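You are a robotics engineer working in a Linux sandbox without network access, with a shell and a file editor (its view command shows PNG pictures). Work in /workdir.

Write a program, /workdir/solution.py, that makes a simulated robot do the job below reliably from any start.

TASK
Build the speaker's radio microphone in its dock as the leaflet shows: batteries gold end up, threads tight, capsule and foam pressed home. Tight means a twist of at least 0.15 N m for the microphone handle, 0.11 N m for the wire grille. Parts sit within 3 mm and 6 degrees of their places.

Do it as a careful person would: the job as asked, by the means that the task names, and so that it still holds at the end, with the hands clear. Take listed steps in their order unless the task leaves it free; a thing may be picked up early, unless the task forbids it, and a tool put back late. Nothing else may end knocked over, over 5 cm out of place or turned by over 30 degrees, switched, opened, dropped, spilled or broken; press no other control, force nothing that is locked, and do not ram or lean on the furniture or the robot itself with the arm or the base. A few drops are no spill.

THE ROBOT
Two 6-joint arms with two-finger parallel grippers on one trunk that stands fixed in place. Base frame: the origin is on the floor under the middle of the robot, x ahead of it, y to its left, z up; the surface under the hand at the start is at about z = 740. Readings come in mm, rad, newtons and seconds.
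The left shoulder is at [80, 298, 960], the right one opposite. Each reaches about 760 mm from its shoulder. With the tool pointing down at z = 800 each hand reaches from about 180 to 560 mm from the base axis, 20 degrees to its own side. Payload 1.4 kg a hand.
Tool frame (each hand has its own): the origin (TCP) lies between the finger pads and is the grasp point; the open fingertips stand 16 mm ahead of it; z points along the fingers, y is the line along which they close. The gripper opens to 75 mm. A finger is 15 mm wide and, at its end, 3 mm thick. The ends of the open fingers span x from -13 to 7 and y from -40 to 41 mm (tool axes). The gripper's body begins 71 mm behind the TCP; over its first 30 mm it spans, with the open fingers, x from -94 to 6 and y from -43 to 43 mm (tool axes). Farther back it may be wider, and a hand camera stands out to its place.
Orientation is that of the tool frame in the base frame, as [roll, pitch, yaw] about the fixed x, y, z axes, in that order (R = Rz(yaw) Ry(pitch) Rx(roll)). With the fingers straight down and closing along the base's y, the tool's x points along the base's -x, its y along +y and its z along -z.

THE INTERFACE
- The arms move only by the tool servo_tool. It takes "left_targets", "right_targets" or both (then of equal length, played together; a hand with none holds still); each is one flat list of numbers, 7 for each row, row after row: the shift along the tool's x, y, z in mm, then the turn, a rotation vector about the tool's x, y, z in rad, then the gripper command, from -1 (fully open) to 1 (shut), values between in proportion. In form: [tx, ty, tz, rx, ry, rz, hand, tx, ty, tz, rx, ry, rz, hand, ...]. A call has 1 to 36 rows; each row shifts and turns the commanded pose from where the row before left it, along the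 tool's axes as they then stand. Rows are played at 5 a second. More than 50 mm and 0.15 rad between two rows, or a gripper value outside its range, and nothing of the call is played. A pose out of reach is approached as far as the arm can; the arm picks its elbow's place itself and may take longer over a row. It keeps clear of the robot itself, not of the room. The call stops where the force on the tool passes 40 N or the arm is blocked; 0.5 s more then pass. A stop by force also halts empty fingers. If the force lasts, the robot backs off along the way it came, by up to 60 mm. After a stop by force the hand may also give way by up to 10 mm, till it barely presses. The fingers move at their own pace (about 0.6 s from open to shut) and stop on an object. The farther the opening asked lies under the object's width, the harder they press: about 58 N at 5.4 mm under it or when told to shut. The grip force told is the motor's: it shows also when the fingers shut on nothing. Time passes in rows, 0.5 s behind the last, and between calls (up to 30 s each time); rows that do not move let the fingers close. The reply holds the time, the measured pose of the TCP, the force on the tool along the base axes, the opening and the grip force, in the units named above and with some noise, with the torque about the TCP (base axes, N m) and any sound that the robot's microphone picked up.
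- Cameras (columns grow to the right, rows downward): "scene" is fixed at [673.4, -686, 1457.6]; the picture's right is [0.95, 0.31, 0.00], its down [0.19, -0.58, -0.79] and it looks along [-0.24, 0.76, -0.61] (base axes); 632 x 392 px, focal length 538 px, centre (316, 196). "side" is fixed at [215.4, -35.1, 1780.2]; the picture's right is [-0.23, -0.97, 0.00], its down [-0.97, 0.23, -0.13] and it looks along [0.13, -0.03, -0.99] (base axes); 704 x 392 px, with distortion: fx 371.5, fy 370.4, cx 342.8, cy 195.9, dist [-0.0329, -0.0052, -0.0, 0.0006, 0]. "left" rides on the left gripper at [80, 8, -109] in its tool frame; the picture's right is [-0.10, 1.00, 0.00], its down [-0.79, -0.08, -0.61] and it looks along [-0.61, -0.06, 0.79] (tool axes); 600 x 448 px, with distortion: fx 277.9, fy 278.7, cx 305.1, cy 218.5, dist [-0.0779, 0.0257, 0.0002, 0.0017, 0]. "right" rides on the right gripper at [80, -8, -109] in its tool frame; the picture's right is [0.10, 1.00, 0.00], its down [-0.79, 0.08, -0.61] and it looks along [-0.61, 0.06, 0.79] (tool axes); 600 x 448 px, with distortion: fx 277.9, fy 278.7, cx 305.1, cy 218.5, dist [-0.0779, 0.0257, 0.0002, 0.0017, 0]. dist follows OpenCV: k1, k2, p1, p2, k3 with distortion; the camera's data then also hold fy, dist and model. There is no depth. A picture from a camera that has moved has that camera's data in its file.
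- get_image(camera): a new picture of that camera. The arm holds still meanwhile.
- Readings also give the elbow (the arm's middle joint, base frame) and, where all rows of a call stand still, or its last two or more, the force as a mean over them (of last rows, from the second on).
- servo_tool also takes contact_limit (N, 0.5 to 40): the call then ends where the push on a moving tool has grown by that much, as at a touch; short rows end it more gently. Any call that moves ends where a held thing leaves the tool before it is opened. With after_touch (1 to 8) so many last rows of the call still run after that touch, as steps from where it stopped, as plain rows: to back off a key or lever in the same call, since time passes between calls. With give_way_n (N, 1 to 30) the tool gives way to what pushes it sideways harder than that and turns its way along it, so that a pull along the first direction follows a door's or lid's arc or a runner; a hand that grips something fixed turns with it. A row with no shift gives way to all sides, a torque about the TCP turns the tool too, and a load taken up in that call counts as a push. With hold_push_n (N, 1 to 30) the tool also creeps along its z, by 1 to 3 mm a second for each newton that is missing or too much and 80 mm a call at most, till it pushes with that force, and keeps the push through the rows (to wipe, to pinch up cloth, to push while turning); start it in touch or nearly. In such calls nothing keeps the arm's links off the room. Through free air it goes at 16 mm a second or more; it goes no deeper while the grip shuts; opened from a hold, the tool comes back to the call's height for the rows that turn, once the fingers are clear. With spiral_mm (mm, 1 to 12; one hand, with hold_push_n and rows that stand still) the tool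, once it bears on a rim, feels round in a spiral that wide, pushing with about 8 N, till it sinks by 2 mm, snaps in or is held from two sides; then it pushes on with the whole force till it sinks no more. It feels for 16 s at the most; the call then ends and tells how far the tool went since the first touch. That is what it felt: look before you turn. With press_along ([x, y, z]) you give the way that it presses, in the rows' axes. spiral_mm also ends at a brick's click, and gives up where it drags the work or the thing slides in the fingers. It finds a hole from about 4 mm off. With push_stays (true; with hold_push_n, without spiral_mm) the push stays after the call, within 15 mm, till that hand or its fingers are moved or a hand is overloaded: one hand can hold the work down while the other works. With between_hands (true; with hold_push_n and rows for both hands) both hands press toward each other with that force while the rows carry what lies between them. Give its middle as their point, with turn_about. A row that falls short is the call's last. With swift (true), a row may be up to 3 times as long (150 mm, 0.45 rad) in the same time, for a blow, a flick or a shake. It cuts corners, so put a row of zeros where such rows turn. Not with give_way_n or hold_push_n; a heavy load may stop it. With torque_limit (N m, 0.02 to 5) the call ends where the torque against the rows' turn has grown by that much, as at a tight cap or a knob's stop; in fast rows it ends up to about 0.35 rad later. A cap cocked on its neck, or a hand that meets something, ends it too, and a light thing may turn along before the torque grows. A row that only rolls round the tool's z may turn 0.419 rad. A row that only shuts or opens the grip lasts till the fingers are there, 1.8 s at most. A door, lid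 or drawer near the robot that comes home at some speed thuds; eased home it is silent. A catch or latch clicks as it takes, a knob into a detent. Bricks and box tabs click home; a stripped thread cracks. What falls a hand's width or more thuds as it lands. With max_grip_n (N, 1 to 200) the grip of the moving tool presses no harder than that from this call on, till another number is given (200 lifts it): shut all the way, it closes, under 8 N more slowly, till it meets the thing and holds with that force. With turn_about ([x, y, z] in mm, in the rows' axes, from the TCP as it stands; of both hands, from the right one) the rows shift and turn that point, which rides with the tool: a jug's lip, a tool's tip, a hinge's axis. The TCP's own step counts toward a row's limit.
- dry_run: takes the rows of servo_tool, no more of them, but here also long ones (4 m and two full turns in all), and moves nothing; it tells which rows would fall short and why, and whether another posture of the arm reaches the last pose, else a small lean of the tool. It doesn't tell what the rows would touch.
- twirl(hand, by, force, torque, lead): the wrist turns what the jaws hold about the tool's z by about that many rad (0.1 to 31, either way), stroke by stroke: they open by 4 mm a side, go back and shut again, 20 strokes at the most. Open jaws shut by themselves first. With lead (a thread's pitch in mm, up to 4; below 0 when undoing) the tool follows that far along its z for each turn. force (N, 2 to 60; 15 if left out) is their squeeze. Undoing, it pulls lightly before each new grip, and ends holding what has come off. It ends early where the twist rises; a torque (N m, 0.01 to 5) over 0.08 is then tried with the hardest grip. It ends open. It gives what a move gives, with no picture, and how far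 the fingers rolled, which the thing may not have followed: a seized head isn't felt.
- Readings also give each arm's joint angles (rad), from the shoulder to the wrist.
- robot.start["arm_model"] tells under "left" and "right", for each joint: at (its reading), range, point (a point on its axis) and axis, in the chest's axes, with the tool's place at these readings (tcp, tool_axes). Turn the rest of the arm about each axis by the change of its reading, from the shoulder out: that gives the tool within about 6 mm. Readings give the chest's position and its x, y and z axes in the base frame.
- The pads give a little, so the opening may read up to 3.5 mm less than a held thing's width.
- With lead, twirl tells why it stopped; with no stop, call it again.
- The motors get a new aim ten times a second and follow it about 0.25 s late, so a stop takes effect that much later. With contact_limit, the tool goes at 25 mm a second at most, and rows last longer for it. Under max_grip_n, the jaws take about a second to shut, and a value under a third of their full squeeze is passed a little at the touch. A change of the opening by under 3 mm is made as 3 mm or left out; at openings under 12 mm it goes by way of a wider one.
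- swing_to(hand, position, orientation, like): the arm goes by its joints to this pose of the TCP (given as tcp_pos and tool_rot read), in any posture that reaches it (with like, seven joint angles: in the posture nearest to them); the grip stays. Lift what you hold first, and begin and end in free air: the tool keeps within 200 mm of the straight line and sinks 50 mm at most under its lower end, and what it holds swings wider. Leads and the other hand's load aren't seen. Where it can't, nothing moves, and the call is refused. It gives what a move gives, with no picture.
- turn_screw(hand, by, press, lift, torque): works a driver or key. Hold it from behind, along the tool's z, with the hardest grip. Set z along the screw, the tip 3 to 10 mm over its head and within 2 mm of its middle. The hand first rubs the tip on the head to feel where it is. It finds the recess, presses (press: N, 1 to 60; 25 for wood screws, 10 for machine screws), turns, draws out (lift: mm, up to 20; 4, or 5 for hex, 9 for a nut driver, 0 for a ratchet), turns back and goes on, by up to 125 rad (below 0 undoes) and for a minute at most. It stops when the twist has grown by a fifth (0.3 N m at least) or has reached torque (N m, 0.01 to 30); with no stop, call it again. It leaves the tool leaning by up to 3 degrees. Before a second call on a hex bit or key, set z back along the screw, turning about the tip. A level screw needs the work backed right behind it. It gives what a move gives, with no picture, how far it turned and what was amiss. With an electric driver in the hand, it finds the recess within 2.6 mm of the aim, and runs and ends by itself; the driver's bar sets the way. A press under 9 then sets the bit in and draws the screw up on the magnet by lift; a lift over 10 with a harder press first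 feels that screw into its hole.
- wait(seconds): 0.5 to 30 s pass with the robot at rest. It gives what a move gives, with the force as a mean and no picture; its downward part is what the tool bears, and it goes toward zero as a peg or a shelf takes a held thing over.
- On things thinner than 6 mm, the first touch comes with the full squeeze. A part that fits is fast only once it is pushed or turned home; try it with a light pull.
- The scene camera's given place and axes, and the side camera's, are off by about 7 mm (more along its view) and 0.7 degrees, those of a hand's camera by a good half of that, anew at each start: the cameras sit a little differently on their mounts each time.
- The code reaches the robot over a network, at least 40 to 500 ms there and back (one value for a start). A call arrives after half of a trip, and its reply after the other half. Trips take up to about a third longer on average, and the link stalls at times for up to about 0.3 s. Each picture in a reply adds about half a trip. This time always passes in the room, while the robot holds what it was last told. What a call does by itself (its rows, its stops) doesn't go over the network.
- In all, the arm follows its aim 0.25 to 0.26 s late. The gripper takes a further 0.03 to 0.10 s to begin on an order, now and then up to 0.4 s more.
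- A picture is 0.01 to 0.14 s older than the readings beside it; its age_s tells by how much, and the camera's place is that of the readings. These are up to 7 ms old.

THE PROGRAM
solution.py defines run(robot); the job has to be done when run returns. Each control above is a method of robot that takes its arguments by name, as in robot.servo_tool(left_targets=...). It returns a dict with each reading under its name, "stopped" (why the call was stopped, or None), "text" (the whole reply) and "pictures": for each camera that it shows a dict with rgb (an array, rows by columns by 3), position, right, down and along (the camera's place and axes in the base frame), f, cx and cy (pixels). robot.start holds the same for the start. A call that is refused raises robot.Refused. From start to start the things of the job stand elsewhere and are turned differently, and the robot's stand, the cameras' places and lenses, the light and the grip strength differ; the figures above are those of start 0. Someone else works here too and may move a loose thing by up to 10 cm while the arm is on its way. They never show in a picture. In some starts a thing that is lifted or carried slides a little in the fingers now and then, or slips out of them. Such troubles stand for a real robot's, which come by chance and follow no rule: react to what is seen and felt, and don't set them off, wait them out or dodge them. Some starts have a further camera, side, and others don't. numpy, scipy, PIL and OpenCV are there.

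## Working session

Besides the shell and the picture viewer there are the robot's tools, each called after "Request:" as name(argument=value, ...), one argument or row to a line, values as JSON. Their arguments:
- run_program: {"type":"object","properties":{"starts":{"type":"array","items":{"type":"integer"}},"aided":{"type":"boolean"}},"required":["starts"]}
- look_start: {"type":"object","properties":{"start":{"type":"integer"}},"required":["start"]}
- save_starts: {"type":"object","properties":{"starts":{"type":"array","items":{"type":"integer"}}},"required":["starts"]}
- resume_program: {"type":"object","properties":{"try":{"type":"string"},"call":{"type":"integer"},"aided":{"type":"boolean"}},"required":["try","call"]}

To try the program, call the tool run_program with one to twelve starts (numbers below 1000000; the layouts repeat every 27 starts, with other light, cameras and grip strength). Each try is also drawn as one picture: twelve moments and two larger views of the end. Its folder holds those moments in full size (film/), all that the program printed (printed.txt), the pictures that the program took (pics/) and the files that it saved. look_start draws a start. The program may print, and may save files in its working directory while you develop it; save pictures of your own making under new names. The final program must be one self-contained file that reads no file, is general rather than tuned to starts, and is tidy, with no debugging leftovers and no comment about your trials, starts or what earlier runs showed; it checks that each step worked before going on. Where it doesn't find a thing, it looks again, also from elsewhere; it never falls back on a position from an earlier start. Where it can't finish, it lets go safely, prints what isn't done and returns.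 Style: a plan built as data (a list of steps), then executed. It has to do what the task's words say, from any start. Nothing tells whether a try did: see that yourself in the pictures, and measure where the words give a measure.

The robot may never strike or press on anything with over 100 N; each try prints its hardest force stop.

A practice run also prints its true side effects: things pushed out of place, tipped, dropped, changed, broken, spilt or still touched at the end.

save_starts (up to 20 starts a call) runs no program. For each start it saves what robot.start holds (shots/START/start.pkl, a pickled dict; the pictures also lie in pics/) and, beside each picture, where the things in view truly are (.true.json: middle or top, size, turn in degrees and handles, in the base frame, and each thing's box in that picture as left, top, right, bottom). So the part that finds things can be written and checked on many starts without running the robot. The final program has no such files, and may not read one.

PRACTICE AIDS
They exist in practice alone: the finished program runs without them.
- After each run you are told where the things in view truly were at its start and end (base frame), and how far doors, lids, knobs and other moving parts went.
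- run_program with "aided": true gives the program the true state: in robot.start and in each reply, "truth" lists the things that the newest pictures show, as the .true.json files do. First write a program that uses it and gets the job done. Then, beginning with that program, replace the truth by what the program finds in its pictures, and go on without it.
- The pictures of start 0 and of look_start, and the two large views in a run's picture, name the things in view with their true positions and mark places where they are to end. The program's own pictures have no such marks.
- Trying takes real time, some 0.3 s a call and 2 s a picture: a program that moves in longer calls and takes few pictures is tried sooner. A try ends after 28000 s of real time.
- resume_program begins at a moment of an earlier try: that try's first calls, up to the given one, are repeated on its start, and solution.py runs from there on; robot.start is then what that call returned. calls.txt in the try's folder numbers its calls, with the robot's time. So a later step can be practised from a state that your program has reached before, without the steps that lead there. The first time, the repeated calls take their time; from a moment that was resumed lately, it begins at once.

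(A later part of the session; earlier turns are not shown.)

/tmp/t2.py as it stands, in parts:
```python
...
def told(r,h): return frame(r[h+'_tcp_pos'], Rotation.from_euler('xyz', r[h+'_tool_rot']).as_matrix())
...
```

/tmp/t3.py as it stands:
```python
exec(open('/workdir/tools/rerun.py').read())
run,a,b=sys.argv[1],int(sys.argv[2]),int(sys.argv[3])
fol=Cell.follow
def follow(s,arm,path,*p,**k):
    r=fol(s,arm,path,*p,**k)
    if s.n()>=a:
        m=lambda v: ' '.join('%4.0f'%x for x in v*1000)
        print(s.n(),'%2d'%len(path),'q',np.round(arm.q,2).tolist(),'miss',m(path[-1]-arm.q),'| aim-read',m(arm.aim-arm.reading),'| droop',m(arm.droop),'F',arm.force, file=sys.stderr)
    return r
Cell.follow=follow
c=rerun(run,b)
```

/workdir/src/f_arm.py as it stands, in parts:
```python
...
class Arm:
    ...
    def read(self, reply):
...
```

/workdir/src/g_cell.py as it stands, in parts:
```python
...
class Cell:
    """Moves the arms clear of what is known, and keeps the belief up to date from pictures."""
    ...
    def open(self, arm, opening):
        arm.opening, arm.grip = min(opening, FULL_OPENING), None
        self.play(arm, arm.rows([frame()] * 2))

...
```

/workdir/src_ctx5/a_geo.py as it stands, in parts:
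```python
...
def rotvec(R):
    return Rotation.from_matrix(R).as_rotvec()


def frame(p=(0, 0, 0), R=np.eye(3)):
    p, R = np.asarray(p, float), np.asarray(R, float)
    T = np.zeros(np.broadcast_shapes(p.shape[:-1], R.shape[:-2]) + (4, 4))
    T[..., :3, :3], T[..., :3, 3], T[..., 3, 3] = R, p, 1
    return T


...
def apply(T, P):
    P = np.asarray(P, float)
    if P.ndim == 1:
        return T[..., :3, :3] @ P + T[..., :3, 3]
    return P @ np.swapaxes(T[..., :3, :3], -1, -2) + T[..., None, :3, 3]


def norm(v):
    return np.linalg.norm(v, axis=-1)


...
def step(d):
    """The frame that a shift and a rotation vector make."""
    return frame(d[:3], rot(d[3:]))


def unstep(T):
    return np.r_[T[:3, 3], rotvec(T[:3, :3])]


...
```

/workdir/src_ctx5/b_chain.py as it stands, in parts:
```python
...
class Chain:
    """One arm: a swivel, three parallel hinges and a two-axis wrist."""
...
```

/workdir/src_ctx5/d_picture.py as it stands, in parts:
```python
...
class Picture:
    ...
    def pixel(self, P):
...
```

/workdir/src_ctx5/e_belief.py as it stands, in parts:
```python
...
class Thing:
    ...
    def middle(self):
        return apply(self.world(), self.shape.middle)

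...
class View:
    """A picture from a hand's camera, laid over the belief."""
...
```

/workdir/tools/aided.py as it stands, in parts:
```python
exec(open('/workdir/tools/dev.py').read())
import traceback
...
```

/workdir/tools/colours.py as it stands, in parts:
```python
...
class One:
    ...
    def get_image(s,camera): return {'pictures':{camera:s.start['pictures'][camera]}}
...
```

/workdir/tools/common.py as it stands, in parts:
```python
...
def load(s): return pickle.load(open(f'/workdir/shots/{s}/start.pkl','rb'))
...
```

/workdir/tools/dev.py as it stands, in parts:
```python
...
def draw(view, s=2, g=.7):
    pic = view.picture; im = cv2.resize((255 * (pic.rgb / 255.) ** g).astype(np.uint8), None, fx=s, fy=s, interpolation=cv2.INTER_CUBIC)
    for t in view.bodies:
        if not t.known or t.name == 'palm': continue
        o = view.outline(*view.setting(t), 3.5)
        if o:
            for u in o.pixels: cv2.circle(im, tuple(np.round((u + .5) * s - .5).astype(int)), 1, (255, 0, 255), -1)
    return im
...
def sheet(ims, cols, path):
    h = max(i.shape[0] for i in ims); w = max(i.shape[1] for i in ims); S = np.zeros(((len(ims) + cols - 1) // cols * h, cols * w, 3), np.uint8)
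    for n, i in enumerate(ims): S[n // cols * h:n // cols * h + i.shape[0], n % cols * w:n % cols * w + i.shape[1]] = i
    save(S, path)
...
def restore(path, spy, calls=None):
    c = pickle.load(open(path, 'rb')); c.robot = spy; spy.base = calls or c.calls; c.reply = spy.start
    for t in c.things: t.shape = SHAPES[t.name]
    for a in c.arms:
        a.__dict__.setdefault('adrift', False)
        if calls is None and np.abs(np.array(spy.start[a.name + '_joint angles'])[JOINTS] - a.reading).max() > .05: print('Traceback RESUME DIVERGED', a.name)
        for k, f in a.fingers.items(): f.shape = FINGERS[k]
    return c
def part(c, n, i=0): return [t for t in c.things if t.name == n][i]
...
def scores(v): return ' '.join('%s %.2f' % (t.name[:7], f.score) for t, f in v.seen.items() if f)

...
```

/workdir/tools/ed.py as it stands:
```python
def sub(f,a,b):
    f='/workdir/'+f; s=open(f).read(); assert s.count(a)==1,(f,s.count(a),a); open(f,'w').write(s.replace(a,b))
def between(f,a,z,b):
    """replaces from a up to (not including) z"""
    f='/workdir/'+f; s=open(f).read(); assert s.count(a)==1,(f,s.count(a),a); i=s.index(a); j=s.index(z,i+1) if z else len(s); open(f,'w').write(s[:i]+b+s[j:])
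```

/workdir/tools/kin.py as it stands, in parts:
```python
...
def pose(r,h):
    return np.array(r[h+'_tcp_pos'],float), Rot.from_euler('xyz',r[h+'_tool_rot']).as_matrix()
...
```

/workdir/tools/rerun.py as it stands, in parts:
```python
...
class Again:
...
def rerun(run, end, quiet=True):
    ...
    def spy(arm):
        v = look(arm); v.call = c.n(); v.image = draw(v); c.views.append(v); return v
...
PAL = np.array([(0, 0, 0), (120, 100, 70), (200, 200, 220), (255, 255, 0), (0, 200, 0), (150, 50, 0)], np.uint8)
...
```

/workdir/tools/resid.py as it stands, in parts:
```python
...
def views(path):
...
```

View /workdir/view/a.png

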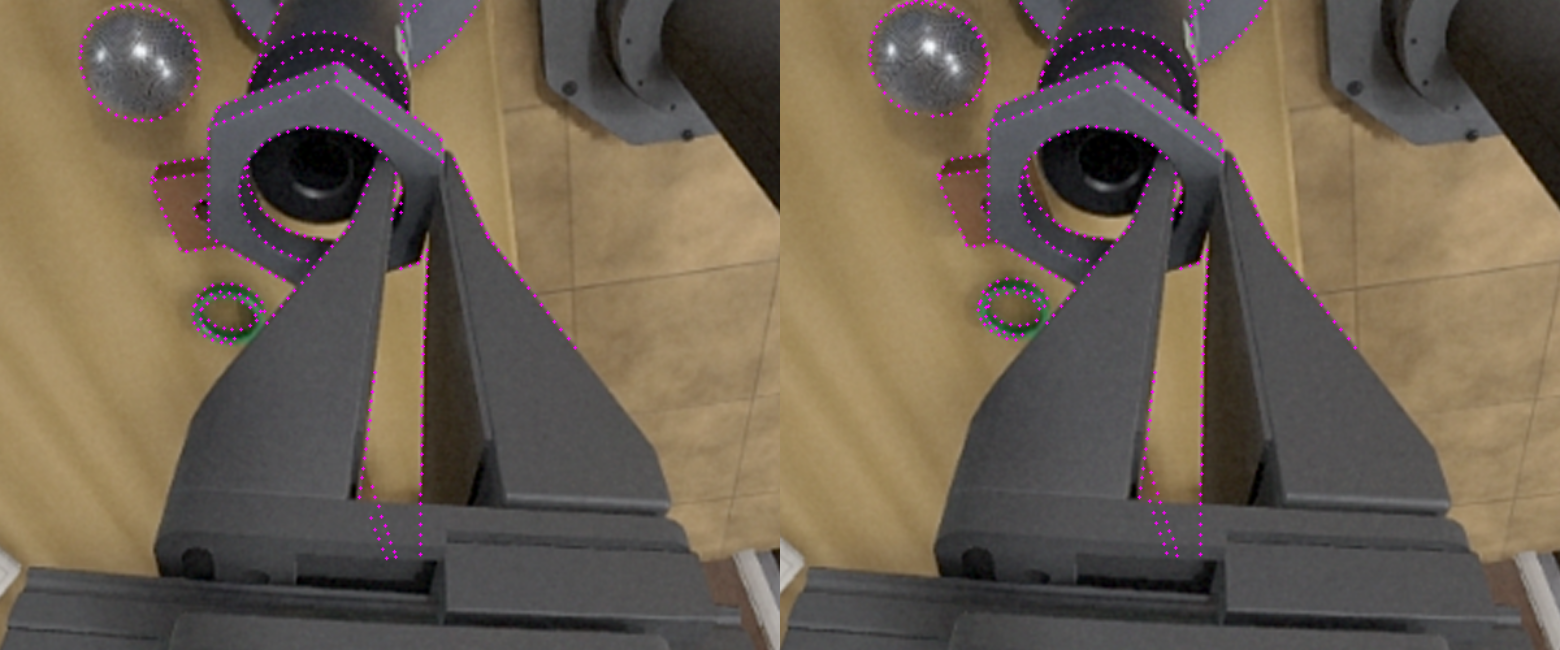

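```bash
cd /workdir && python3 - <<'E'
exec(open('tools/ed.py').read())
sub('tools/dev.py',"if calls is None and np.abs(","if isinstance(spy, Spy) and a.name + '_force' in spy.start and np.abs(")
E
cat > /tmp/t5.py <<'E'
exec(open('/workdir/tools/rerun.py').read())
ims=[]
for run,call in (('033_start6',148),('033_start3',151)):
    c=rerun(run,call); a=c.active; t=a.load
    print(run,'tcp in part',inv(t.pose)[:3,3],'axis in tool',t.pose[:3,2],'middle in tool',apply(t.pose,t.shape.middle))
    ims+=[cv2.resize(v.image,None,fx=.5,fy=.5,interpolation=cv2.INTER_AREA) for v in c.views[-2:]]
c=rerun('033_start3',62)
ims+=[cv2.resize(v.image,None,fx=.5,fy=.5,interpolation=cv2.INTER_AREA) for v in (c.views[0],c.views[-1])]
sheet(ims,3,'view/a.png')
log=pickle.load(open('runs/033_start6/log.pkl','rb'))
for i in range(145,151): r=log[i][2]; print(i,log[i][0],r.get('left_gripper_width'),r.get('left_grip_force'),r.get('heard'),len(log[i][1].get('left_targets',[]))//7)
E
python3 /tmp/t5.py
```

```text
033_start6 tcp in part [ 1.7 -0.1 44.9] axis in tool [-1.  -0.   0.3] middle in tool [-7.6 -0.   0.3]
033_start3 tcp in part [-0.5 -0.2 44.8] axis in tool [-1.   0.  -0.3] middle in tool [-7.3  0.2 -1.9]
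145 get_image None None None 0
146 servo_tool 38.4 59.6 None 1
147 servo_tool 38.4 59.4 None 4
148 get_image None None None 0
149 servo_tool 0.0 46.2 None 17
150 servo_tool 14.0 0.1 None 1
```

View /workdir/view/a.png

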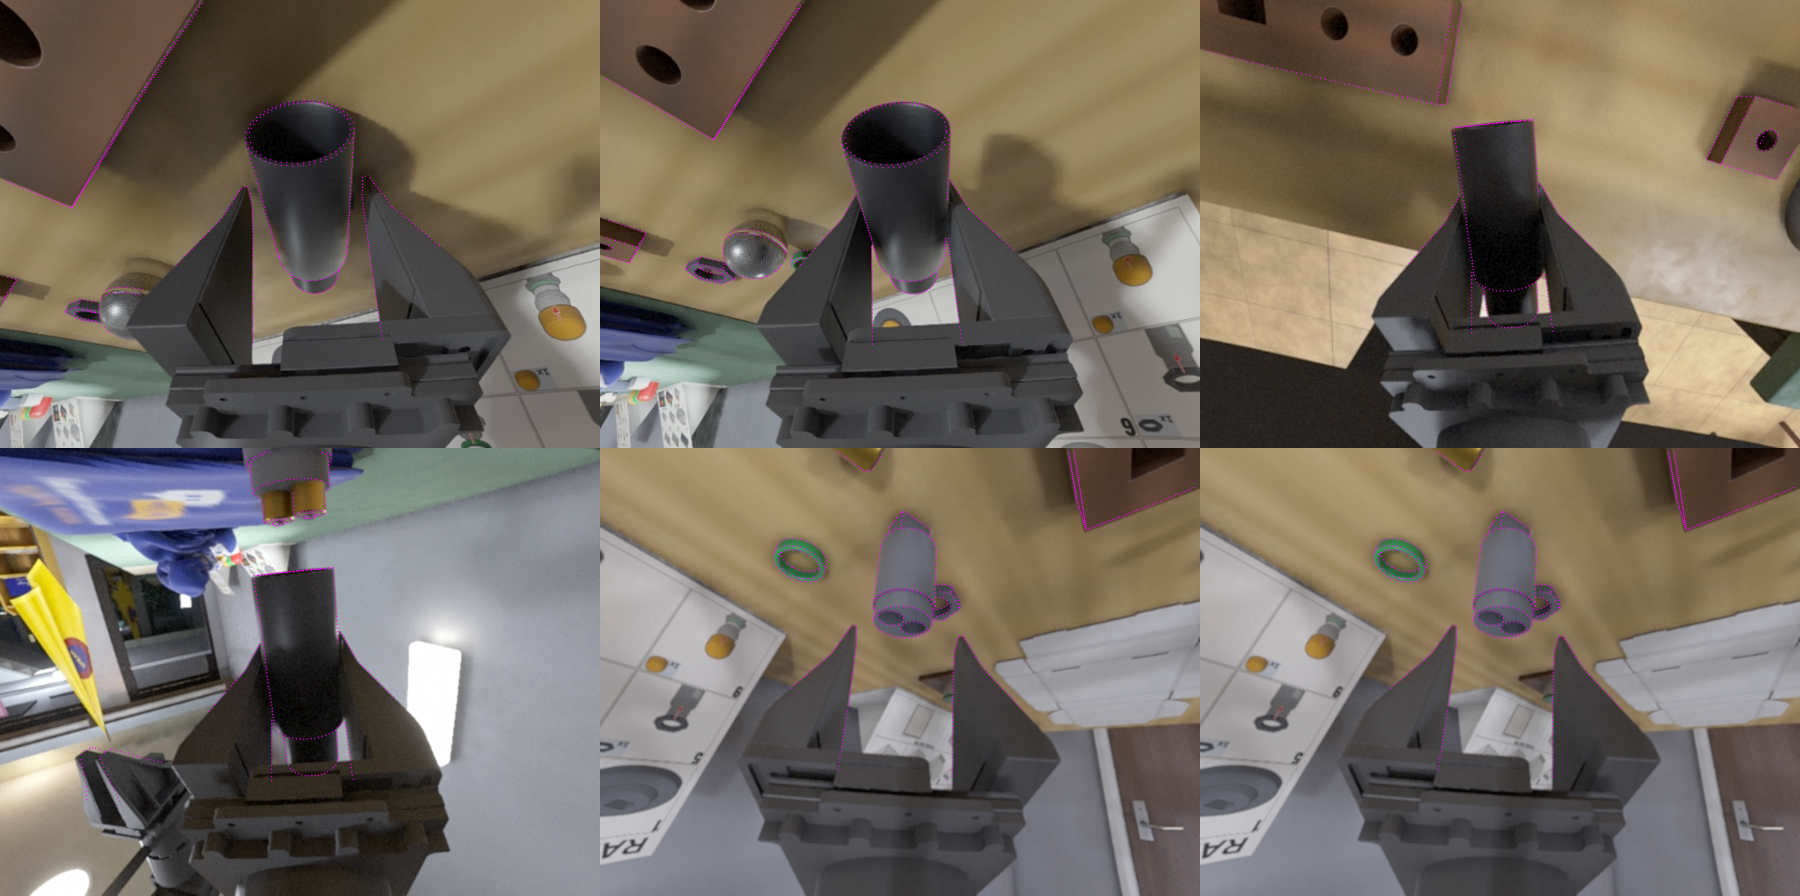

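```bash
cd /workdir && cat > /tmp/t6.py <<'E'
exec(open('/workdir/tools/rerun.py').read())
c=rerun('033_start3',46); v=c.views[-1]
print(scores(v))
c2=rerun('033_start3',151); v2=c2.views[-1]
sheet([cv2.resize(v.image,None,fx=.7,fy=.7,interpolation=cv2.INTER_AREA),cv2.resize(PAL[v.picture.classes],None,fx=.8,fy=.8),cv2.resize(PAL[v2.picture.classes],None,fx=.8,fy=.8)],3,'view/a.png')
E
python3 /tmp/t6.py; python3 /tmp/t3.py 033_start3 55 63 2>&1 | cut -c1-200
```

```text
cell ho 0.12 barrel 0.06 six-sid 0.00 channel 0.00
55  1 q [-0.89, 0.05, 1.67, 1.41, 1.59, 0.01] miss    2    6   -0   12   -5   -0 | aim-read   -0   -8   -4   10   -7   -4 | droop    2    1   -1    6   -2    1 F [ 0.1 -0.1 -0.1]
56  2 q [0.72, 1.18, 0.65, 0.82, 1.51, -0.1] miss   -3   -8   -8    9   -4    1 | aim-read   -1   10  -14   12   -7   -4 | droop   -2    2   -5    7   -1    0 F [-2.  -2.5  0.9]
58  1 q [0.72, 1.21, 0.54, 0.88, 1.5, -0.11] miss    2    5    0   12    5    5 | aim-read   -5   20   -9   22    1    1 | droop   -1    4   -5   12    1    2 F [-0.7  0.   1.1]
59  3 q [0.72, 1.26, 0.7, 0.73, 1.5, -0.1] miss    3  -33    8   -4    3    3 | aim-read   -2  -17    7    6    1    1 | droop   -0  -26   -2   10    2    3 F [-0.2  0.3  0. ]
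60  1 q [0.73, 1.22, 0.72, 0.72, 1.5, -0.1] miss   -1   11    9  -22   -2   -2 | aim-read    1  -28   11  -13    3    6 | droop   -1  -22    2  -10    1    3 F [1.3 1.  0. ]
61  1 q [0.73, 1.22, 0.73, 0.68, 1.5, -0.1] miss   -1    7    0   15   -3   -3 | aim-read    1   -2    6    5    2    5 | droop   -1  -19    2    4    0    2 F [0.7 1.1 0.1]
62  1 q [0.73, 1.23, 0.71, 0.71, 1.5, -0.1] miss   -1    2   20  -19    0   -1 | aim-read    1   -4   26  -11   -3   -4 | droop   -1  -18   20  -13    0    1 F [ 0.7 -0.1  0.2]
63  5 q [0.73, 1.19, 0.61, 0.83, 1.5, -0.1] miss   -1   29  -45   35    2    4 | aim-read    0   24  -29   25   -1    1 | droop   -1  -18   20  -13    0    1 F [-1.3 -1.1 -0.5]
```

View /workdir/view/a.png

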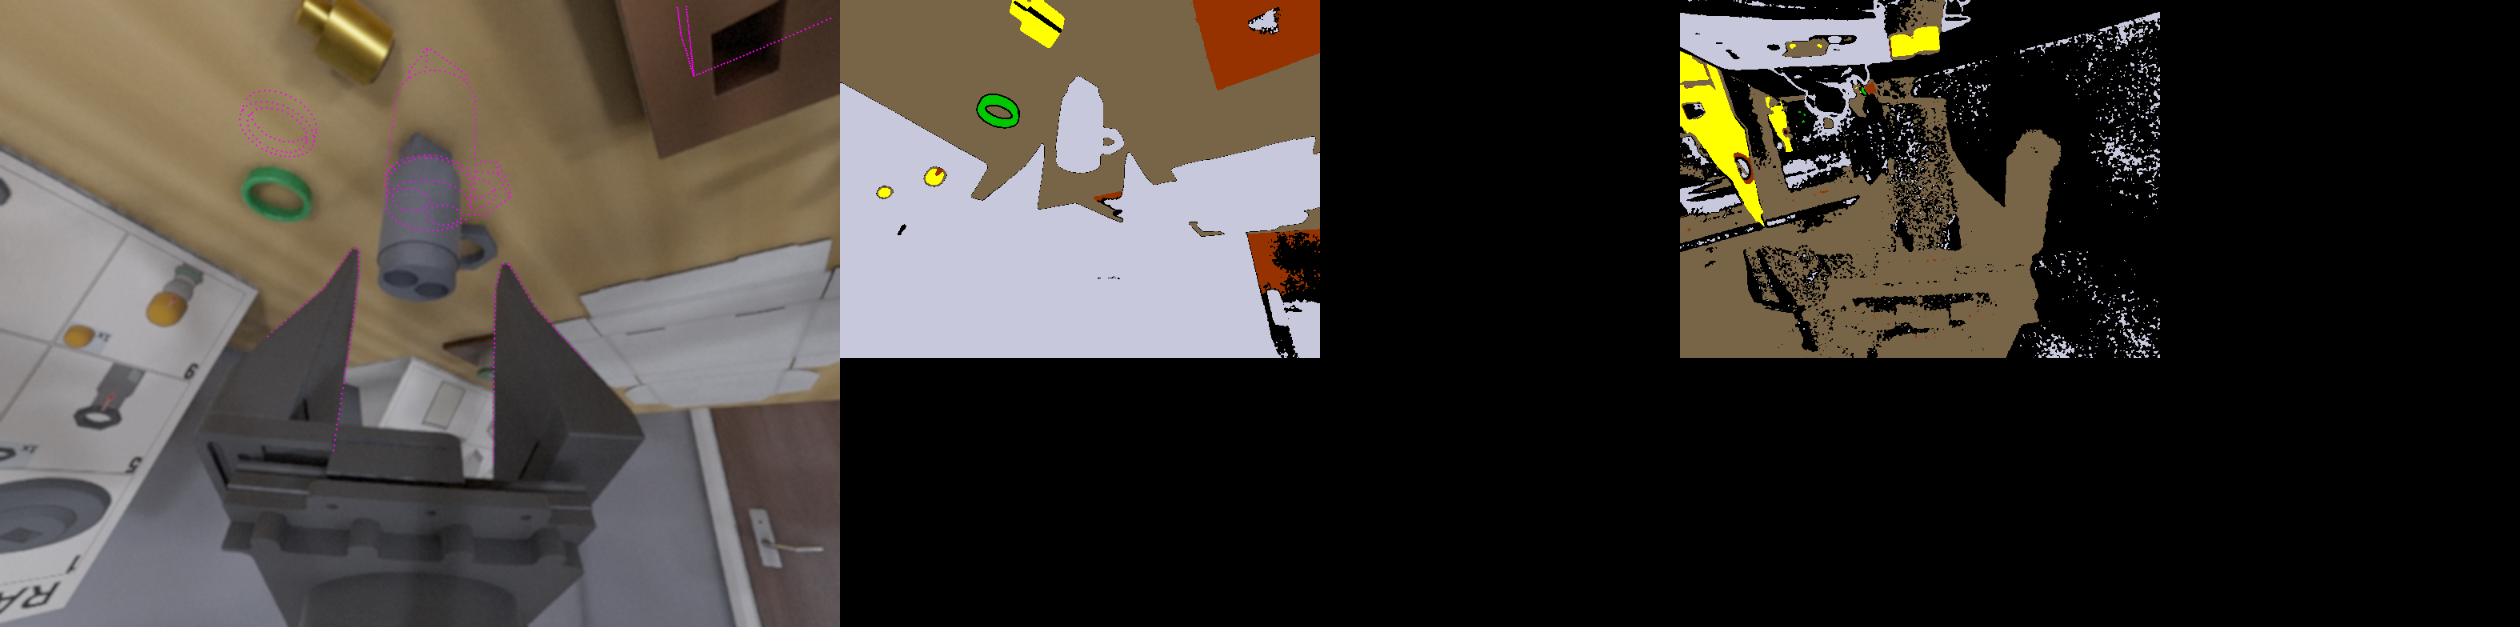

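```bash
cd /workdir && cat > /tmp/t7.py <<'E'
exec(open('/workdir/tools/rerun.py').read())
log=pickle.load(open('runs/033_start3/log.pkl','rb'))
for i in range(41,49):
    n,k,r=log[i]
    if n=='get_image':
        p=r['pictures'][k['camera']]; T=frame(p['position'],np.transpose([p['right'],p['down'],p['along']]))@inv(MOUNTS[k['camera']]); print(i,'pic',T[:3,3],p.get('age_s'), r.get('time'))
    else: print(i,n,len(k.get('right_targets',[]))//7,r['right_tcp_pos'],r['right_joint angles'],r['time'])
E
python3 /tmp/t7.py; python3 /tmp/t3.py 033_start3 41 47 2>&1 | cut -c1-200
```

```text
41 servo_tool 1 [380.3, -337.5, 778.2] [-0.133, 0.515, 0.0, 2.023, 0.489, 1.571, 0.117] 81.0
42 servo_tool 1 [378.1, -337.2, 778.4] [-0.131, 0.515, 0.0, 2.023, 0.497, 1.573, 0.119] 82.3
43 servo_tool 4 [378.1, -337.6, 827.5] [-0.134, 0.398, 0.0, 1.965, 0.667, 1.573, 0.122] 83.8
44 pic [ 378.4 -336.9  827.3] 0.025 None
45 servo_tool 16 [513.6, 118.0, 866.4] [0.728, 1.108, 0.0, 0.674, 0.717, 1.484, -0.089] 88.5
46 pic [513.4 118.4 867.2] 0.027 None
47 servo_tool 3 [511.1, 116.4, 889.4] [0.728, 1.121, 0.0, 0.557, 0.834, 1.484, -0.089] 90.4
48 servo_tool 26 [227.4, -502.0, 1021.8] [-0.88, 0.058, 0.0, 1.588, 1.403, 1.576, 0.028] 96.3
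45  2 q [0.73, 1.14, 0.7, 0.79, 1.5, -0.1] miss   -5   27  -42   39    1   -3 | aim-read   -2   37  -55   47   -3    1 | droop   -2   22  -47   40   -0   -1 F [-2.4 -2.4 -0.9]
47  3 q [0.73, 1.15, 0.58, 0.9, 1.5, -0.1] miss   -1   -3   18  -27   -0   -1 | aim-read    1   33  -33   16   -4    2 | droop   -2   22  -47   40   -0   -1 F [-3.3 -2.4 -1.3]
```

```bash
cd /workdir && cat > /tmp/t8.py <<'E'
exec(open('/workdir/tools/rerun.py').read())
al=View.align; ims=[]
def align(v,things):
    a=v.camera.parent; print('errors',np.round(a.errors*1000).tolist(),unstep(inv(MOUNTS[a.name])@a.camera.pose)*[1,1,1,1000,1000,1000],'sig',np.round(np.sqrt(np.diag(v.belief.cov)[a.slot])*1000,1).tolist(),file=sys.stderr)
    ims.append(cv2.resize(draw(v),None,fx=.5,fy=.5,interpolation=cv2.INTER_AREA)); al(v,things)
    ims.append(cv2.resize(draw(v),None,fx=.5,fy=.5,interpolation=cv2.INTER_AREA))
View.align=align
c=rerun('033_start3',46); v=c.views[-1]
sheet(ims,2,'view/a.png')
E
python3 /tmp/t8.py; sed -n 1,9p runs/033_start3/out.txt | cut -c1-200
```

```text
  [26] survey: 12 views, missing []
== checkpoint 26 at call 26
STEP dock
  pick dock right cost 0.9 opening 75 direct True
  [28] r w75.0 dock:0.66/529/1.0    dock est [ 434.5 -104.7  754.8] tilt 0.1 yaw 87 | true [453.0, -104.0, 755.0] tilt 0 yaw -95.0 z [740.0, 770.0]
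  [31] r w75.0 dock:0.66/578/0.9    dock est [ 434.3 -104.6  754.8] tilt 0.1 yaw 87 | true [453.0, -104.0, 755.0] tilt 0 yaw -95.0 z [740.0, 770.0]
  [35] r w61.2 dock:0.68/555/0.9    dock est [ 435.3 -103.3  791.8] tilt 0.5 yaw 85 | true [455.0, -102.0, 791.0] tilt 0 yaw -95.0 z [776.0, 807.0]
  [37] r w61.2 dock:0.69/557/0.9    dock est [ 362.2 -340.8  800.2] tilt 1.2 yaw 60 | true [381.0, -339.0, 798.0] tilt 2 yaw -121.0 z [781.0, 815.0]
  [44] r w75.0 dock:0.71/514/1.0    dock est [ 358.9 -334.   754.9] tilt 0.1 yaw 60 | true [380.0, -332.0, 755.0] tilt 0 yaw -121.0 z [740.0, 770.0]errors [-1.0, 23.0, 25.0, 63.0, 16.0, -8.0, 0.0, 1.0, 1.0, 7.0, 11.0, -0.0, 0.0, 0.0, 0.0, -0.0, 0.0, 0.0] [ -0.7   1.9  -7.5  -0.7   0.  -12.9] sig [5.7, 4.5, 4.9, 3.9, 1.2, 1.5, 0.0, 0.3, 1.4, 2.1, 4.3, 6.0, 1.8, 1.0, 1.0, 1.5, 1.5, 2.0]
```

View /workdir/view/a.png

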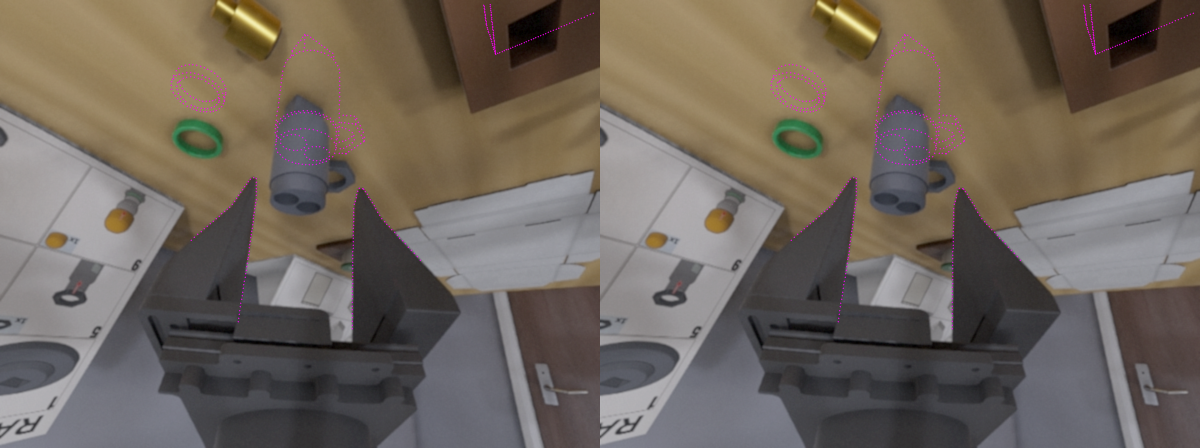

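```bash
cd /workdir && cat > /tmp/t9.py <<'E'
exec(open('/workdir/tools/rerun.py').read())
from scipy.optimize import least_squares
al=View.align
def align(v,things):
    a=v.camera.parent
    print('reading',a.reading.round(3).tolist(),'q',a.q.round(3).tolist(),'told',a.told[:3,3],'pose',a.pose[:3,3],'fk',a.fk(a.q)[:3,3],file=sys.stderr)
    P=[[t for t in things if t.name==n][0].middle() for n in ('barrel','channel ring','capsule')]
    uv=np.array([[299,150],[197,138],[250,24]])
    def f(d): return np.r_[(v.picture.pixel(apply(inv(a.fk(a.q+d)@a.camera.pose),np.array(P)))-uv).ravel(),d*20]
    r=least_squares(f,np.zeros(6)); print((r.x*1000).round(),r.fun[:6],a.fk(a.q+r.x)[:3,3],file=sys.stderr)
View.align=align
fol=Cell.follow
def follow(s,arm,path,*p,**k):
    print('from',arm.q.round(2).tolist(),'path',np.round(path,2).tolist(),file=sys.stderr); return fol(s,arm,path,*p,**k)
Cell.follow=follow
c=rerun('033_start3',46)
log=pickle.load(open('runs/033_start3/log.pkl','rb')); print(log[45][2]['text']); print(log[46][2]['text'])
E
python3 /tmp/t9.py
```

```text
time: 88.5
left_tcp_pos: [205.4, 490.8, 1010.0]
left_tool_rot: [-3.142, 0.012, -2.241]
left_force: [0.0, 0.2, 0.1]
left_ft_torque: [0.03, -0.02, 0.01]
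left_gripper_width: 75.0
left_grip_force: 0.1
left_joint angles: [-0.916, 0.038, 0.0, 1.665, 1.426, 1.571, -0.016]
left_elbow: [78.0, 324.2, 1224.0]
right_tcp_pos: [513.6, 118.0, 866.4]
right_tool_rot: [3.122, 0.646, -2.302]
right_force: [-2.4, -2.4, -0.9]
right_ft_torque: [-0.02, -0.02, 0.0]
right_gripper_width: 56.0
right_grip_force: 0.0
right_joint angles: [0.728, 1.108, 0.0, 0.674, 0.717, 1.484, -0.089]
right_elbow: [251.0, -128.9, 1077.9]
right joints allow a turn about the tool's z of: [2.094, -1.92]
chest position: [-0.1, -0.1, 960.0]
chest axes: [[1.0, 0.0, 0.0], [0.0, 1.0, 0.0], [0.0, 0.0, 1.0]]
takenfrom [-0.13, 0.42, 1.99, 0.73, 1.59, 0.11] path [[0.72, 0.73, 1.18, 0.74, 1.5, -0.1], [0.72, 1.16, 0.66, 0.83, 1.5, -0.1]]
reading [0.728, 1.109, 0.672, 0.719, 1.484, -0.09] q [0.727, 1.136, 0.698, 0.789, 1.5, -0.098] told [513.6 118.  866.4] pose [502.8 101.6 851.8] fk [502.8 101.6 851.8]
[  3.  12.  24.  66.   2. -36.] [ 0.7  0.2 -0.1 -0.7 -0.5  0.3] [486.7  86.4 832.5]
from [0.73, 1.14, 0.7, 0.79, 1.5, -0.1] path [[0.73, 1.14, 0.7, 0.79, 1.5, -0.1], [0.73, 1.14, 0.65, 0.83, 1.5, -0.1], [0.73, 1.14, 0.6, 0.88, 1.5, -0.1]]
```

```bash
cd /workdir && cat > solution.py <<'E'
import pickle, numpy as np, cv2
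def run(robot):
    log=pickle.load(open('/workdir/runs/033_start3/log.pkl','rb'))
    r=robot.servo_tool(**log[45][1]); print(r['right_tcp_pos'],r['right_joint angles'],r['time'])
    ims=[]
    for i in range(4):
        p=robot.get_image(camera='right')['pictures']['right']; print(p['position'],p['along'],p['age_s']); ims.append(p['rgb'])
        if i==1: r=robot.wait(seconds=.5); print(r['right_tcp_pos'],r['right_joint angles'],r['time'])
    ims.append(log[46][2]['pictures']['right']['rgb'])
    cv2.imwrite('/workdir/view/a.png',np.hstack([i[:260,150:400] for i in ims])[...,::-1])
E
```

```text
(no output)
```

Request:
resume_program(
  try="033_start3",
  call=44,
  aided=true,
)

```text
start 3: the program ran to its end; ended at 90 s after 6 calls; force stops 0; side effects: none; picture: runs/034_start3/film.png
truly, at the start (base frame, mm): microphone dock middle [453.0, -104.0, 755.0], turned -95.0 degrees; battery barrel middle [524.0, 99.0, 778.0], turned -72.0 degrees; slim battery middle [306.0, -145.0, 765.0], turned 48.0 degrees; slim battery middle [333.0, 187.0, 765.0], turned 20.0 degrees; six-sided ring middle [552.0, 178.0, 744.0], turned 111.0 degrees; channel ring middle [614.0, 73.0, 744.0], turned -170.0 degrees; microphone handle middle [318.0, -66.0, 760.0], turned 19.0 degrees; microphone capsule middle [510.0, 30.0, 751.0], turned -73.0 degrees; wire grille middle [621.0, -174.0, 766.0], turned -179.0 degrees; foam windscreen middle [495.0, -268.0, 763.0], turned -55.0 degrees; pizza box left front ear middle [315.0, 374.0, 741.0], turned to -0.0 degrees (shut 90.0, open 0.0); pizza box left side middle [315.0, 491.0, 741.0], turned to 0.0 degrees (shut 90.0, open 0.0); pizza box front wall middle [426.0, 374.0, 741.0], turned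 to -0.0 degrees (shut 90.0, open 0.0); pizza box middle [426.0, 491.0, 741.0], turned 0.0 degrees; pizza box wall top middle [426.0, 346.0, 741.0], turned to -0.0 degrees (shut 90.0, open 0.0); capsule holder middle [398.0, -222.0, 748.0], turned -90.0 degrees
truly, at the end (base frame, mm): microphone dock middle [380.0, -332.0, 755.0], turned -121.0 degrees; battery barrel middle [524.0, 99.0, 778.0], turned -72.0 degrees; slim battery middle [306.0, -145.0, 765.0], turned 48.0 degrees; slim battery middle [333.0, 187.0, 765.0], turned 20.0 degrees; six-sided ring middle [552.0, 178.0, 744.0], turned 111.0 degrees; channel ring middle [614.0, 73.0, 744.0], turned -170.0 degrees; microphone handle middle [318.0, -66.0, 760.0], turned 19.0 degrees; microphone capsule middle [510.0, 30.0, 751.0], turned -73.0 degrees; wire grille middle [621.0, -174.0, 766.0], turned -179.0 degrees; foam windscreen middle [495.0, -268.0, 763.0], turned -55.0 degrees; cell holder middle [398.0, 63.0, 753.0], turned -90.0 degrees; pizza box inner wall middle [426.0, 318.0, 741.0], turned to 0.0 degrees (shut 90.0, open 0.0); pizza box left side middle [315.0, 491.0, 741.0], turned to 0.0 degrees (shut 90.0, open 0.0); pizza box wall top middle [426.0, 346.0, 741.0], turned to -0.0 degrees (shut 90.0, open 0.0); pizza box right front ear middle [538.0, 374.0, 741.0], turned to -0.0 degrees (shut 90.0, open 0.0); pizza box left front ear middle [315.0, 374.0, 741.0], turned to -0.0 degrees (shut 90.0, open 0.0)
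truly, parts that move: pizza box left front ear turns from 90 (shut) to 0 (open) degrees: -0 at the start, -0 to -0 on the way, -0 at the end; pizza box left side turns from 90 (shut) to 0 (open) degrees: 0 at the start, 0 to 0 on the way, 0 at the end; pizza box front wall turns from 90 (shut) to 0 (open) degrees: -0 at the start, -0 to -0 on the way, -0 at the end; pizza box wall top turns from 90 (shut) to 0 (open) degrees: -0 at the start, -0 to -0 on the way, -0 at the end; pizza box inner wall turns from 90 (shut) to 0 (open) degrees: 0 at the start, 0 to 0 on the way, 0 at the end; pizza box right front ear turns from 90 (shut) to 0 (open) degrees: -0 at the start, -0 to -0 on the way, -0 at the end; pizza box left back ear turns from 90 (shut) to 0 (open) degrees: 0 at the start, 0 to 0 on the way, 0 at the end
[514.6, 118.4, 867.4] [0.728, 1.126, 0.0, 0.634, 0.744, 1.485, -0.091] 88.0
[435.7  15.8 906.5] [ 0.586   0.766  -0.2645] 0.037
[433.6  14.  905.5] [ 0.5831  0.7628 -0.2794] 0.053
[511.4, 115.6, 862.9] [0.728, 1.126, 0.0, 0.644, 0.756, 1.485, -0.091] 89.8
[432.9  13.6 903.7] [ 0.5811  0.7616 -0.2866] 0.024
[432.9  13.6 903.7] [ 0.5811  0.7616 -0.2866] 0.05
```

View /workdir/view/a.png

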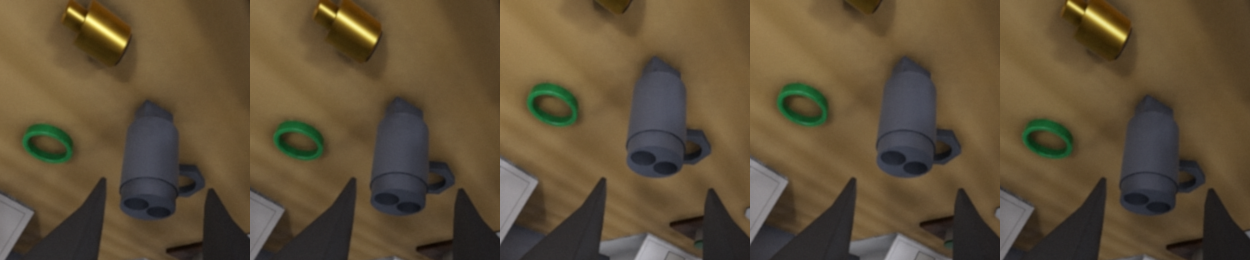

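```bash
cd /workdir; cat > /tmp/t10.py <<'E'
exec(open('/workdir/tools/dev.py').read())
rows=[]
for f in sorted(glob.glob('/workdir/runs/033*/log.pkl')):
    log=pickle.load(open(f,'rb')); last=log[0][2]; off={}
    for i,(n,k,r) in enumerate(log):
        if n=='get_image':
            h=k['camera']; p=r['pictures'][h]; T=frame(p['position'],rot(rotvec(np.transpose([p['right'],p['down'],p['along']]))))@inv(MOUNTS[h])
            told=frame(last[h+'_tcp_pos'],Rotation.from_euler('xyz',last[h+'_tool_rot']).as_matrix())
            off.setdefault(h,[]).append((T-told)[:3,3]); T=frame(-np.median(off[h],0))@T
            d=unstep(inv(told)@T)
            rows.append((last[h+'_joint angles'][3],norm(d[:3]),norm(d[3:])*150,log[i-1][0]=='wait'))
        elif 'left_force' in r: last=r
R=np.array(rows); np.set_printoptions(precision=2)
for lo,hi in ((0,.6),(.6,.7),(.7,.8),(.8,1),(1,1.3),(1.3,3)):
    s=R[(R[:,0]>lo)&(R[:,0]<=hi)&(R[:,3]==0)]
    if len(s): print(lo,hi,len(s),'pos',np.percentile(s[:,1],[50,75,90,97,100]),'rot',np.percentile(s[:,2],[50,75,90,97,100]))
s=R[R[:,3]==1]; print('after wait',len(s),np.percentile(s[:,1],[50,75,90,100]),np.percentile(s[:,2],[50,75,90,100]))
E
python3 /tmp/t10.py
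```

```text
0.6 0.7 5 pos [0.85 1.02 1.06 1.08 1.09] rot [0.31 0.37 0.47 0.51 0.53]
0.7 0.8 15 pos [0.53 0.87 1.29 2.32 2.98] rot [0.33 0.48 0.61 0.8  0.92]
0.8 1 35 pos [0.63 0.91 1.2  1.51 2.  ] rot [0.35 0.47 0.55 0.59 0.75]
1 1.3 63 pos [0.49 0.82 1.25 1.45 2.22] rot [0.25 0.36 0.49 0.69 0.84]
1.3 3 465 pos [0.4  0.59 0.79 1.15 2.34] rot [0.26 0.36 0.5  0.73 1.11]
after wait 26 [0.36 0.53 0.64 1.04] [0.22 0.3  0.32 0.35]
```

```bash
cd /workdir && cat > /tmp/t11.py <<'E'
exec(open('/workdir/tools/dev.py').read())
np.set_printoptions(precision=2)
for f in sorted(glob.glob('/workdir/runs/033*/log.pkl'))[1:3]:
    log=pickle.load(open(f,'rb')); last=log[0][2]; D={'left':[],'right':[]}
    for i,(n,k,r) in enumerate(log):
        if n=='get_image':
            h=k['camera']; p=r['pictures'][h]; C=frame(p['position'],rot(rotvec(np.transpose([p['right'],p['down'],p['along']]))))
            told=frame(last[h+'_tcp_pos'],Rotation.from_euler('xyz',last[h+'_tool_rot']).as_matrix())
            ch=Chain(log[0][2]['arm_model'][h],log[0][2]['chest position'])
            D[h].append((told,C,ch.fk(np.array(last[h+'_joint angles'])[JOINTS])))
        elif 'left_force' in r: last=r
    from scipy.optimize import least_squares
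    for h,d in D.items():
        T=np.array([x[0] for x in d]); C=np.array([x[1] for x in d])
        def res(x): return np.array([unstep(inv(step(x[:6])@t@MOUNTS[h]@step(x[6:]))@c)*[1,1,1,150,150,150] for t,c in zip(T,C)])
        r=least_squares(lambda x:res(x).ravel(),np.zeros(12),loss='cauchy',f_scale=.1); e=res(r.x)
        print(h,len(d),'base',r.x[:6]*[1,1,1,1e3,1e3,1e3],'mount',r.x[6:]*[1,1,1,1e3,1e3,1e3],'res',np.percentile(norm(e),[25,50,75,90,97]), 'mad',np.median(abs(e),0))
w=[(i,r) for i,(n,k,r) in enumerate(log) if 'left_force' in r][3:12]
for i,r in w[:0]: print(r['right_tcp_pos'],r['right_tool_rot'],r['chest position'])
for i in (3,5,7,9,11): r=log[i][2]; print(r['right_tcp_pos'],r['right_tool_rot'],r['right_joint angles'],r['chest position'])
E
python3 /tmp/t11.py
```

```text
left 167 base [-0.74  0.85 -0.11  0.29 -0.15  0.39] mount [-0.16  0.06  0.1  -0.11  0.65 -0.47] res [0.32 0.44 0.69 0.95 1.28] mad [0.15 0.16 0.17 0.09 0.1  0.1 ]
right 89 base [-0.17 -0.59 -0.98 -0.06 -0.05  0.63] mount [ 0.13  0.72 -0.88 -0.64  0.7  -0.2 ] res [0.33 0.39 0.55 0.82 1.09] mad [0.18 0.16 0.15 0.11 0.11 0.07]
left 94 base [ 1.03  0.1   0.16  0.61  0.32 -0.4 ] mount [-0.1  -0.06  0.19 -0.28 -0.04  0.06] res [0.3  0.39 0.63 0.87 1.14] mad [0.16 0.11 0.12 0.09 0.1  0.07]
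right 122 base [-0.23  0.94 -0.97  0.42  0.23  0.42] mount [-0.03  0.76 -0.74  0.05  0.14  0.39] res [0.3  0.41 0.54 0.83 1.14] mad [0.15 0.14 0.13 0.09 0.09 0.08]Traceback (most recent call last):
  File "/tmp/t11.py", line 20, in <module>
    for i in (3,5,7,9,11): r=log[i][2]; print(r['right_tcp_pos'],r['right_tool_rot'],r['right_joint angles'],r['chest position'])
                                              ~^^^^^^^^^^^^^^^^^
KeyError: 'right_tcp_pos'
```

```bash
cd /workdir && grep -v checkpoint runs/033_start2/out.txt | cut -c1-195 | sed -n '/^STEP six/,$p' | sed 's/six-sided ring est/hex/; s/ tilt / t/g' | head -52
```

```text
STEP six-sided ring
  pick six-sided ring left cost 4.8 opening 28 direct True
  [173] l w28.1 six-sid:0.86/213/1.0    hex [ 513.3 -102.2  744.2] t0.2 yaw 39 | true [522.0, -103.0, 744.0] t0 yaw -81.0 z [740.0, 749.0]
  [177] l w28.1 six-sid:0.84/189/0.9    hex [ 513.4 -102.2  744.2] t0.3 yaw 39 | true [522.0, -103.0, 744.0] t0 yaw -81.0 z [740.0, 749.0]
  [181] l w7.0 six-sid:0.91/188/0.9    hex [ 514.4 -101.6  781.9] t3.1 yaw 45 | true [522.0, -101.0, 783.0] t3 yaw -75.0 z [777.0, 789.0]
  [183] l w7.0 six-sid:0.74/186/0.9 dock:0.70/35/0.1    hex [375.9 369.1 946.6] t0.5 yaw 105 | true [387.0, 369.0, 947.0] t0 yaw -15.0 z [943.0, 952.0]
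  insert six-sided ring tip [-19.    0.7   7. ] slant 34
  [185] l w7.0 six-sid:0.80/187/0.9 dock:0.67/75/0.1    hex [375.4 369.2 927. ] t0.9 yaw 105 | true [386.0, 369.0, 928.0] t1 yaw -15.0 z [923.0, 933.0]
  [192] l w7.0 six-sid:0.85/186/0.9 dock:0.65/63/0.1    hex [377.3 370.1 928.5] t1.4 yaw 104 | true [387.0, 370.0, 930.0] t2 yaw -16.0 z [925.0, 935.0]
  [195] l w7.0 six-sid:0.81/184/0.9 dock:0.65/68/0.1    hex [375.7 369.3 929.1] t0.1 yaw 105 | true [386.0, 369.0, 930.0] t0 yaw -15.0 z [926.0, 935.0]
  inserted after 14 calls at [-4.2 -1.2 20.6]
  [201] l w22.1 six-sid:0.17/132/0.6    hex [374.4 370.  896.9] t0.2 yaw 105 | true [387.0, 369.0, 917.0] t25 yaw -19.0 z [902.0, 933.0]
Setback: the six-sided ring is not where it should be.
  [202] review at [374.4 370.  896.9]
  [285] survey: 39 views, missing ['six-sided ring']
STEP six-sided ring
STEP channel ring
  pick channel ring left cost 5.0 opening 60 direct True
  [288] l w60.1 channel:0.66/208/1.0    channel ring est [ 388.8 -170.6  744. ] t0.4 yaw -0 | true [397.0, -170.0, 744.0] t0 yaw 46.0 z [740.0, 749.0]
  [292] l w60.1 channel:0.62/253/1.0    channel ring est [ 388.9 -170.8  744. ] t0.4 yaw 0 | true [397.0, -170.0, 744.0] t0 yaw 46.0 z [740.0, 749.0]
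  [295] l w38.2 channel:0.90/234/0.9    channel ring est [ 390.  -171.2  781.7] t1.2 yaw 0 | true [398.0, -170.0, 782.0] t0 yaw 45.0 z [777.0, 786.0]
  [297] l w38.2 channel:0.80/233/0.9 dock:0.66/238/0.6    channel ring est [378.3 371.1 943.7] t0.5 yaw 105 | true [390.0, 372.0, 944.0] t2 yaw 150.0 z [939.0, 949.0]
  insert channel ring tip [-2.3 -0.1  2.7] slant 17
  [302] l w38.2 channel:0.74/234/0.9 dock:0.63/247/0.6    channel ring est [375.2 369.2 928.5] t0.3 yaw 105 | true [387.0, 370.0, 929.0] t2 yaw 150.0 z [924.0, 934.0]
  inserted after 9 calls at [ 0.8 -1.3  1.2]
  [310] l w54.1 channel:0.70/105/0.5    channel ring est [375.7 369.9 906.1] t0.3 yaw 95 | true [388.0, 370.0, 906.0] t0 yaw 150.0 z [902.0, 911.0]
STEP capsule
  pick capsule left cost 5.4 opening 42 direct True
  [312] l w42.1 capsule:0.43/102/1.0    capsule est [647.4  76.9 751.3] t89.7 yaw -158 | true [652.0, 73.0, 751.0] t90 yaw -160.0 z [740.0, 763.0]
  [316] l w42.1 capsule:0.47/106/1.0    capsule est [647.4  77.  751.3] t89.7 yaw -158 | true [652.0, 73.0, 751.0] t90 yaw -160.0 z [740.0, 763.0]
  [319] l w21.6 capsule:0.50/101/0.9    capsule est [645.4  75.8 784.9] t89.0 yaw -171 | true [650.0, 72.0, 784.0] t90 yaw -64.0 z [771.0, 797.0]
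  [321] l w21.6 capsule:0.73/102/0.9 dock:0.69/115/0.3    capsule est [374.2 373.  952.9] t1.4 yaw -70 | true [387.0, 373.0, 957.0] t178 yaw 103.0 z [940.0, 974.0]
  insert capsule tip [-2.9 -0.7 14.6] slant 45
  [324] l w21.6 capsule:0.70/102/0.9 dock:0.68/108/0.3    capsule est [376.4 371.6 940.4] t0.5 yaw -68 | true [388.0, 372.0, 945.0] t180 yaw 104.0 z [928.0, 962.0]
  inserted after 7 calls at [ 1.9 -1.5  3.9]
  [332] l w36.7 capsule:0.16/65/0.8    capsule est [375.9 370.  926.9] t0.1 yaw -69 | true [388.0, 370.0, 935.0] t179 yaw 104.0 z [918.0, 952.0]
Setback: the capsule is not where it should be.
  [333] review at [375.9 370.  926.9]
  [339] survey: 3 views, missing []
STEP capsule
  [341] l w3.1 capsule:0.71/76/0.9    capsule est [376.7 369.8 928.2] t0.2 yaw -67 | true [388.0, 370.0, 935.0] t179 yaw 104.0 z [918.0, 952.0]
  [358] l w3.1 capsule:0.50/80/0.9    capsule est [376.3 369.6 926.6] t0.1 yaw -67 | true [388.0, 370.0, 935.0] t179 yaw 105.0 z [918.0, 952.0]
  pressed capsule heard  max force 31
STEP grille
  pick grille left cost 1.2 opening 67 direct True
  [362] l w67.3 grille:0.83/130/1.0    grille est [366.5 -88.3 765.9] t0.2 yaw 0 | true [376.0, -88.0, 766.0] t0 yaw 79.0 z [740.0, 792.0]
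  [365] l w67.3 grille:0.55/157/1.0    grille est [366.4 -88.5 765.9] t0.2 yaw -0 | true [376.0, -88.0, 766.0] t0 yaw 79.0 z [740.0, 792.0]
  [370] l w47.6 grille:0.80/152/1.0    grille est [365.5 -87.4 815.8] t0.5 yaw -0 | true [375.0, -87.0, 816.0] t0 yaw 79.0 z [790.0, 843.0]
  [372] l w47.6 grille:0.65/121/1.0 dock:0.60/266/0.7    grille est [378.7 373.3 990.8] t40.3 yaw 136 | true [390.0, 374.0, 991.0] t1 yaw -138.0 z [964.0, 1017.0]
  insert grille tip [ 5.5  5.9 14.8] slant 33
  inserted after 0 calls at [19.1  6.4 60.8]
Setback: the left hand does not reach.
```

```bash
cd /workdir && cat > /tmp/t12.py <<'E'
exec(open('/workdir/tools/rerun.py').read())
c=rerun('033_start2',332); t=part(c,'capsule')
ims=[]
look=[v for v in c.views]
for v in look: ims.append(cv2.resize(v.image[150:550,400:800],(360,360)))
c=rerun('033_start2',372)
for v in c.views[-3:]: ims.append(cv2.resize(v.image[150:550,400:800],(360,360)))
c=rerun('033_start2',201)
for v in c.views[-2:]: ims.append(cv2.resize(v.image[150:550,400:800],(360,360)))
sheet(ims,4,'view/a.png')
E
python3 /tmp/t12.py
```

```text
Traceback (most recent call last):
  File "/tmp/t12.py", line 8, in <module>
    c=rerun('033_start2',201)
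  File "<string>", line 29, in rerun
  File "/workdir/src/l_job.py", line 69, in work
    self.do(step, thing)
    ~~~~~~~^^^^^^^^^^^^^
  File "<string>", line 16, in do
  File "/workdir/src/l_job.py", line 29, in do
    self.place(thing, self.things[PARTS.index(step.host)], frame(step.seat))
    ~~~~~~~~~~^^^^^^^^^^^^^^^^^^^^^^^^^^^^^^^^^^^^^^^^^^^^^^^^^^^^^^^^^^^^^^
  File "/workdir/src/k_mating.py", line 78, in place
    arm = self.fetch(thing, Goal(raised(host.world() @ seat, mate.release), rise))
  File "/workdir/src/j_handling.py", line 116, in fetch
    self.pick(part, choice)
    ~~~~~~~~~^^^^^^^^^^^^^^
  File "<string>", line 18, in pick
  File "/workdir/src/j_handling.py", line 51, in pick
    self.travel(arm, arm.reach(raised(planned, rise)))
    ~~~~~~~~~~~^^^^^^^^^^^^^^^^^^^^^^^^^^^^^^^^^^^^^^^
  File "/workdir/src/g_cell.py", line 155, in travel
    self.anchor(arm)
    ~~~~~~~~~~~^^^^^
  File "/workdir/src/g_cell.py", line 52, in anchor
    orientation=list(map(float, self.reply[arm.name + '_tool_rot'])))
                                ~~~~~~~~~~^^^^^^^^^^^^^^^^^^^^^^^^
KeyError: 'left_tool_rot'
```

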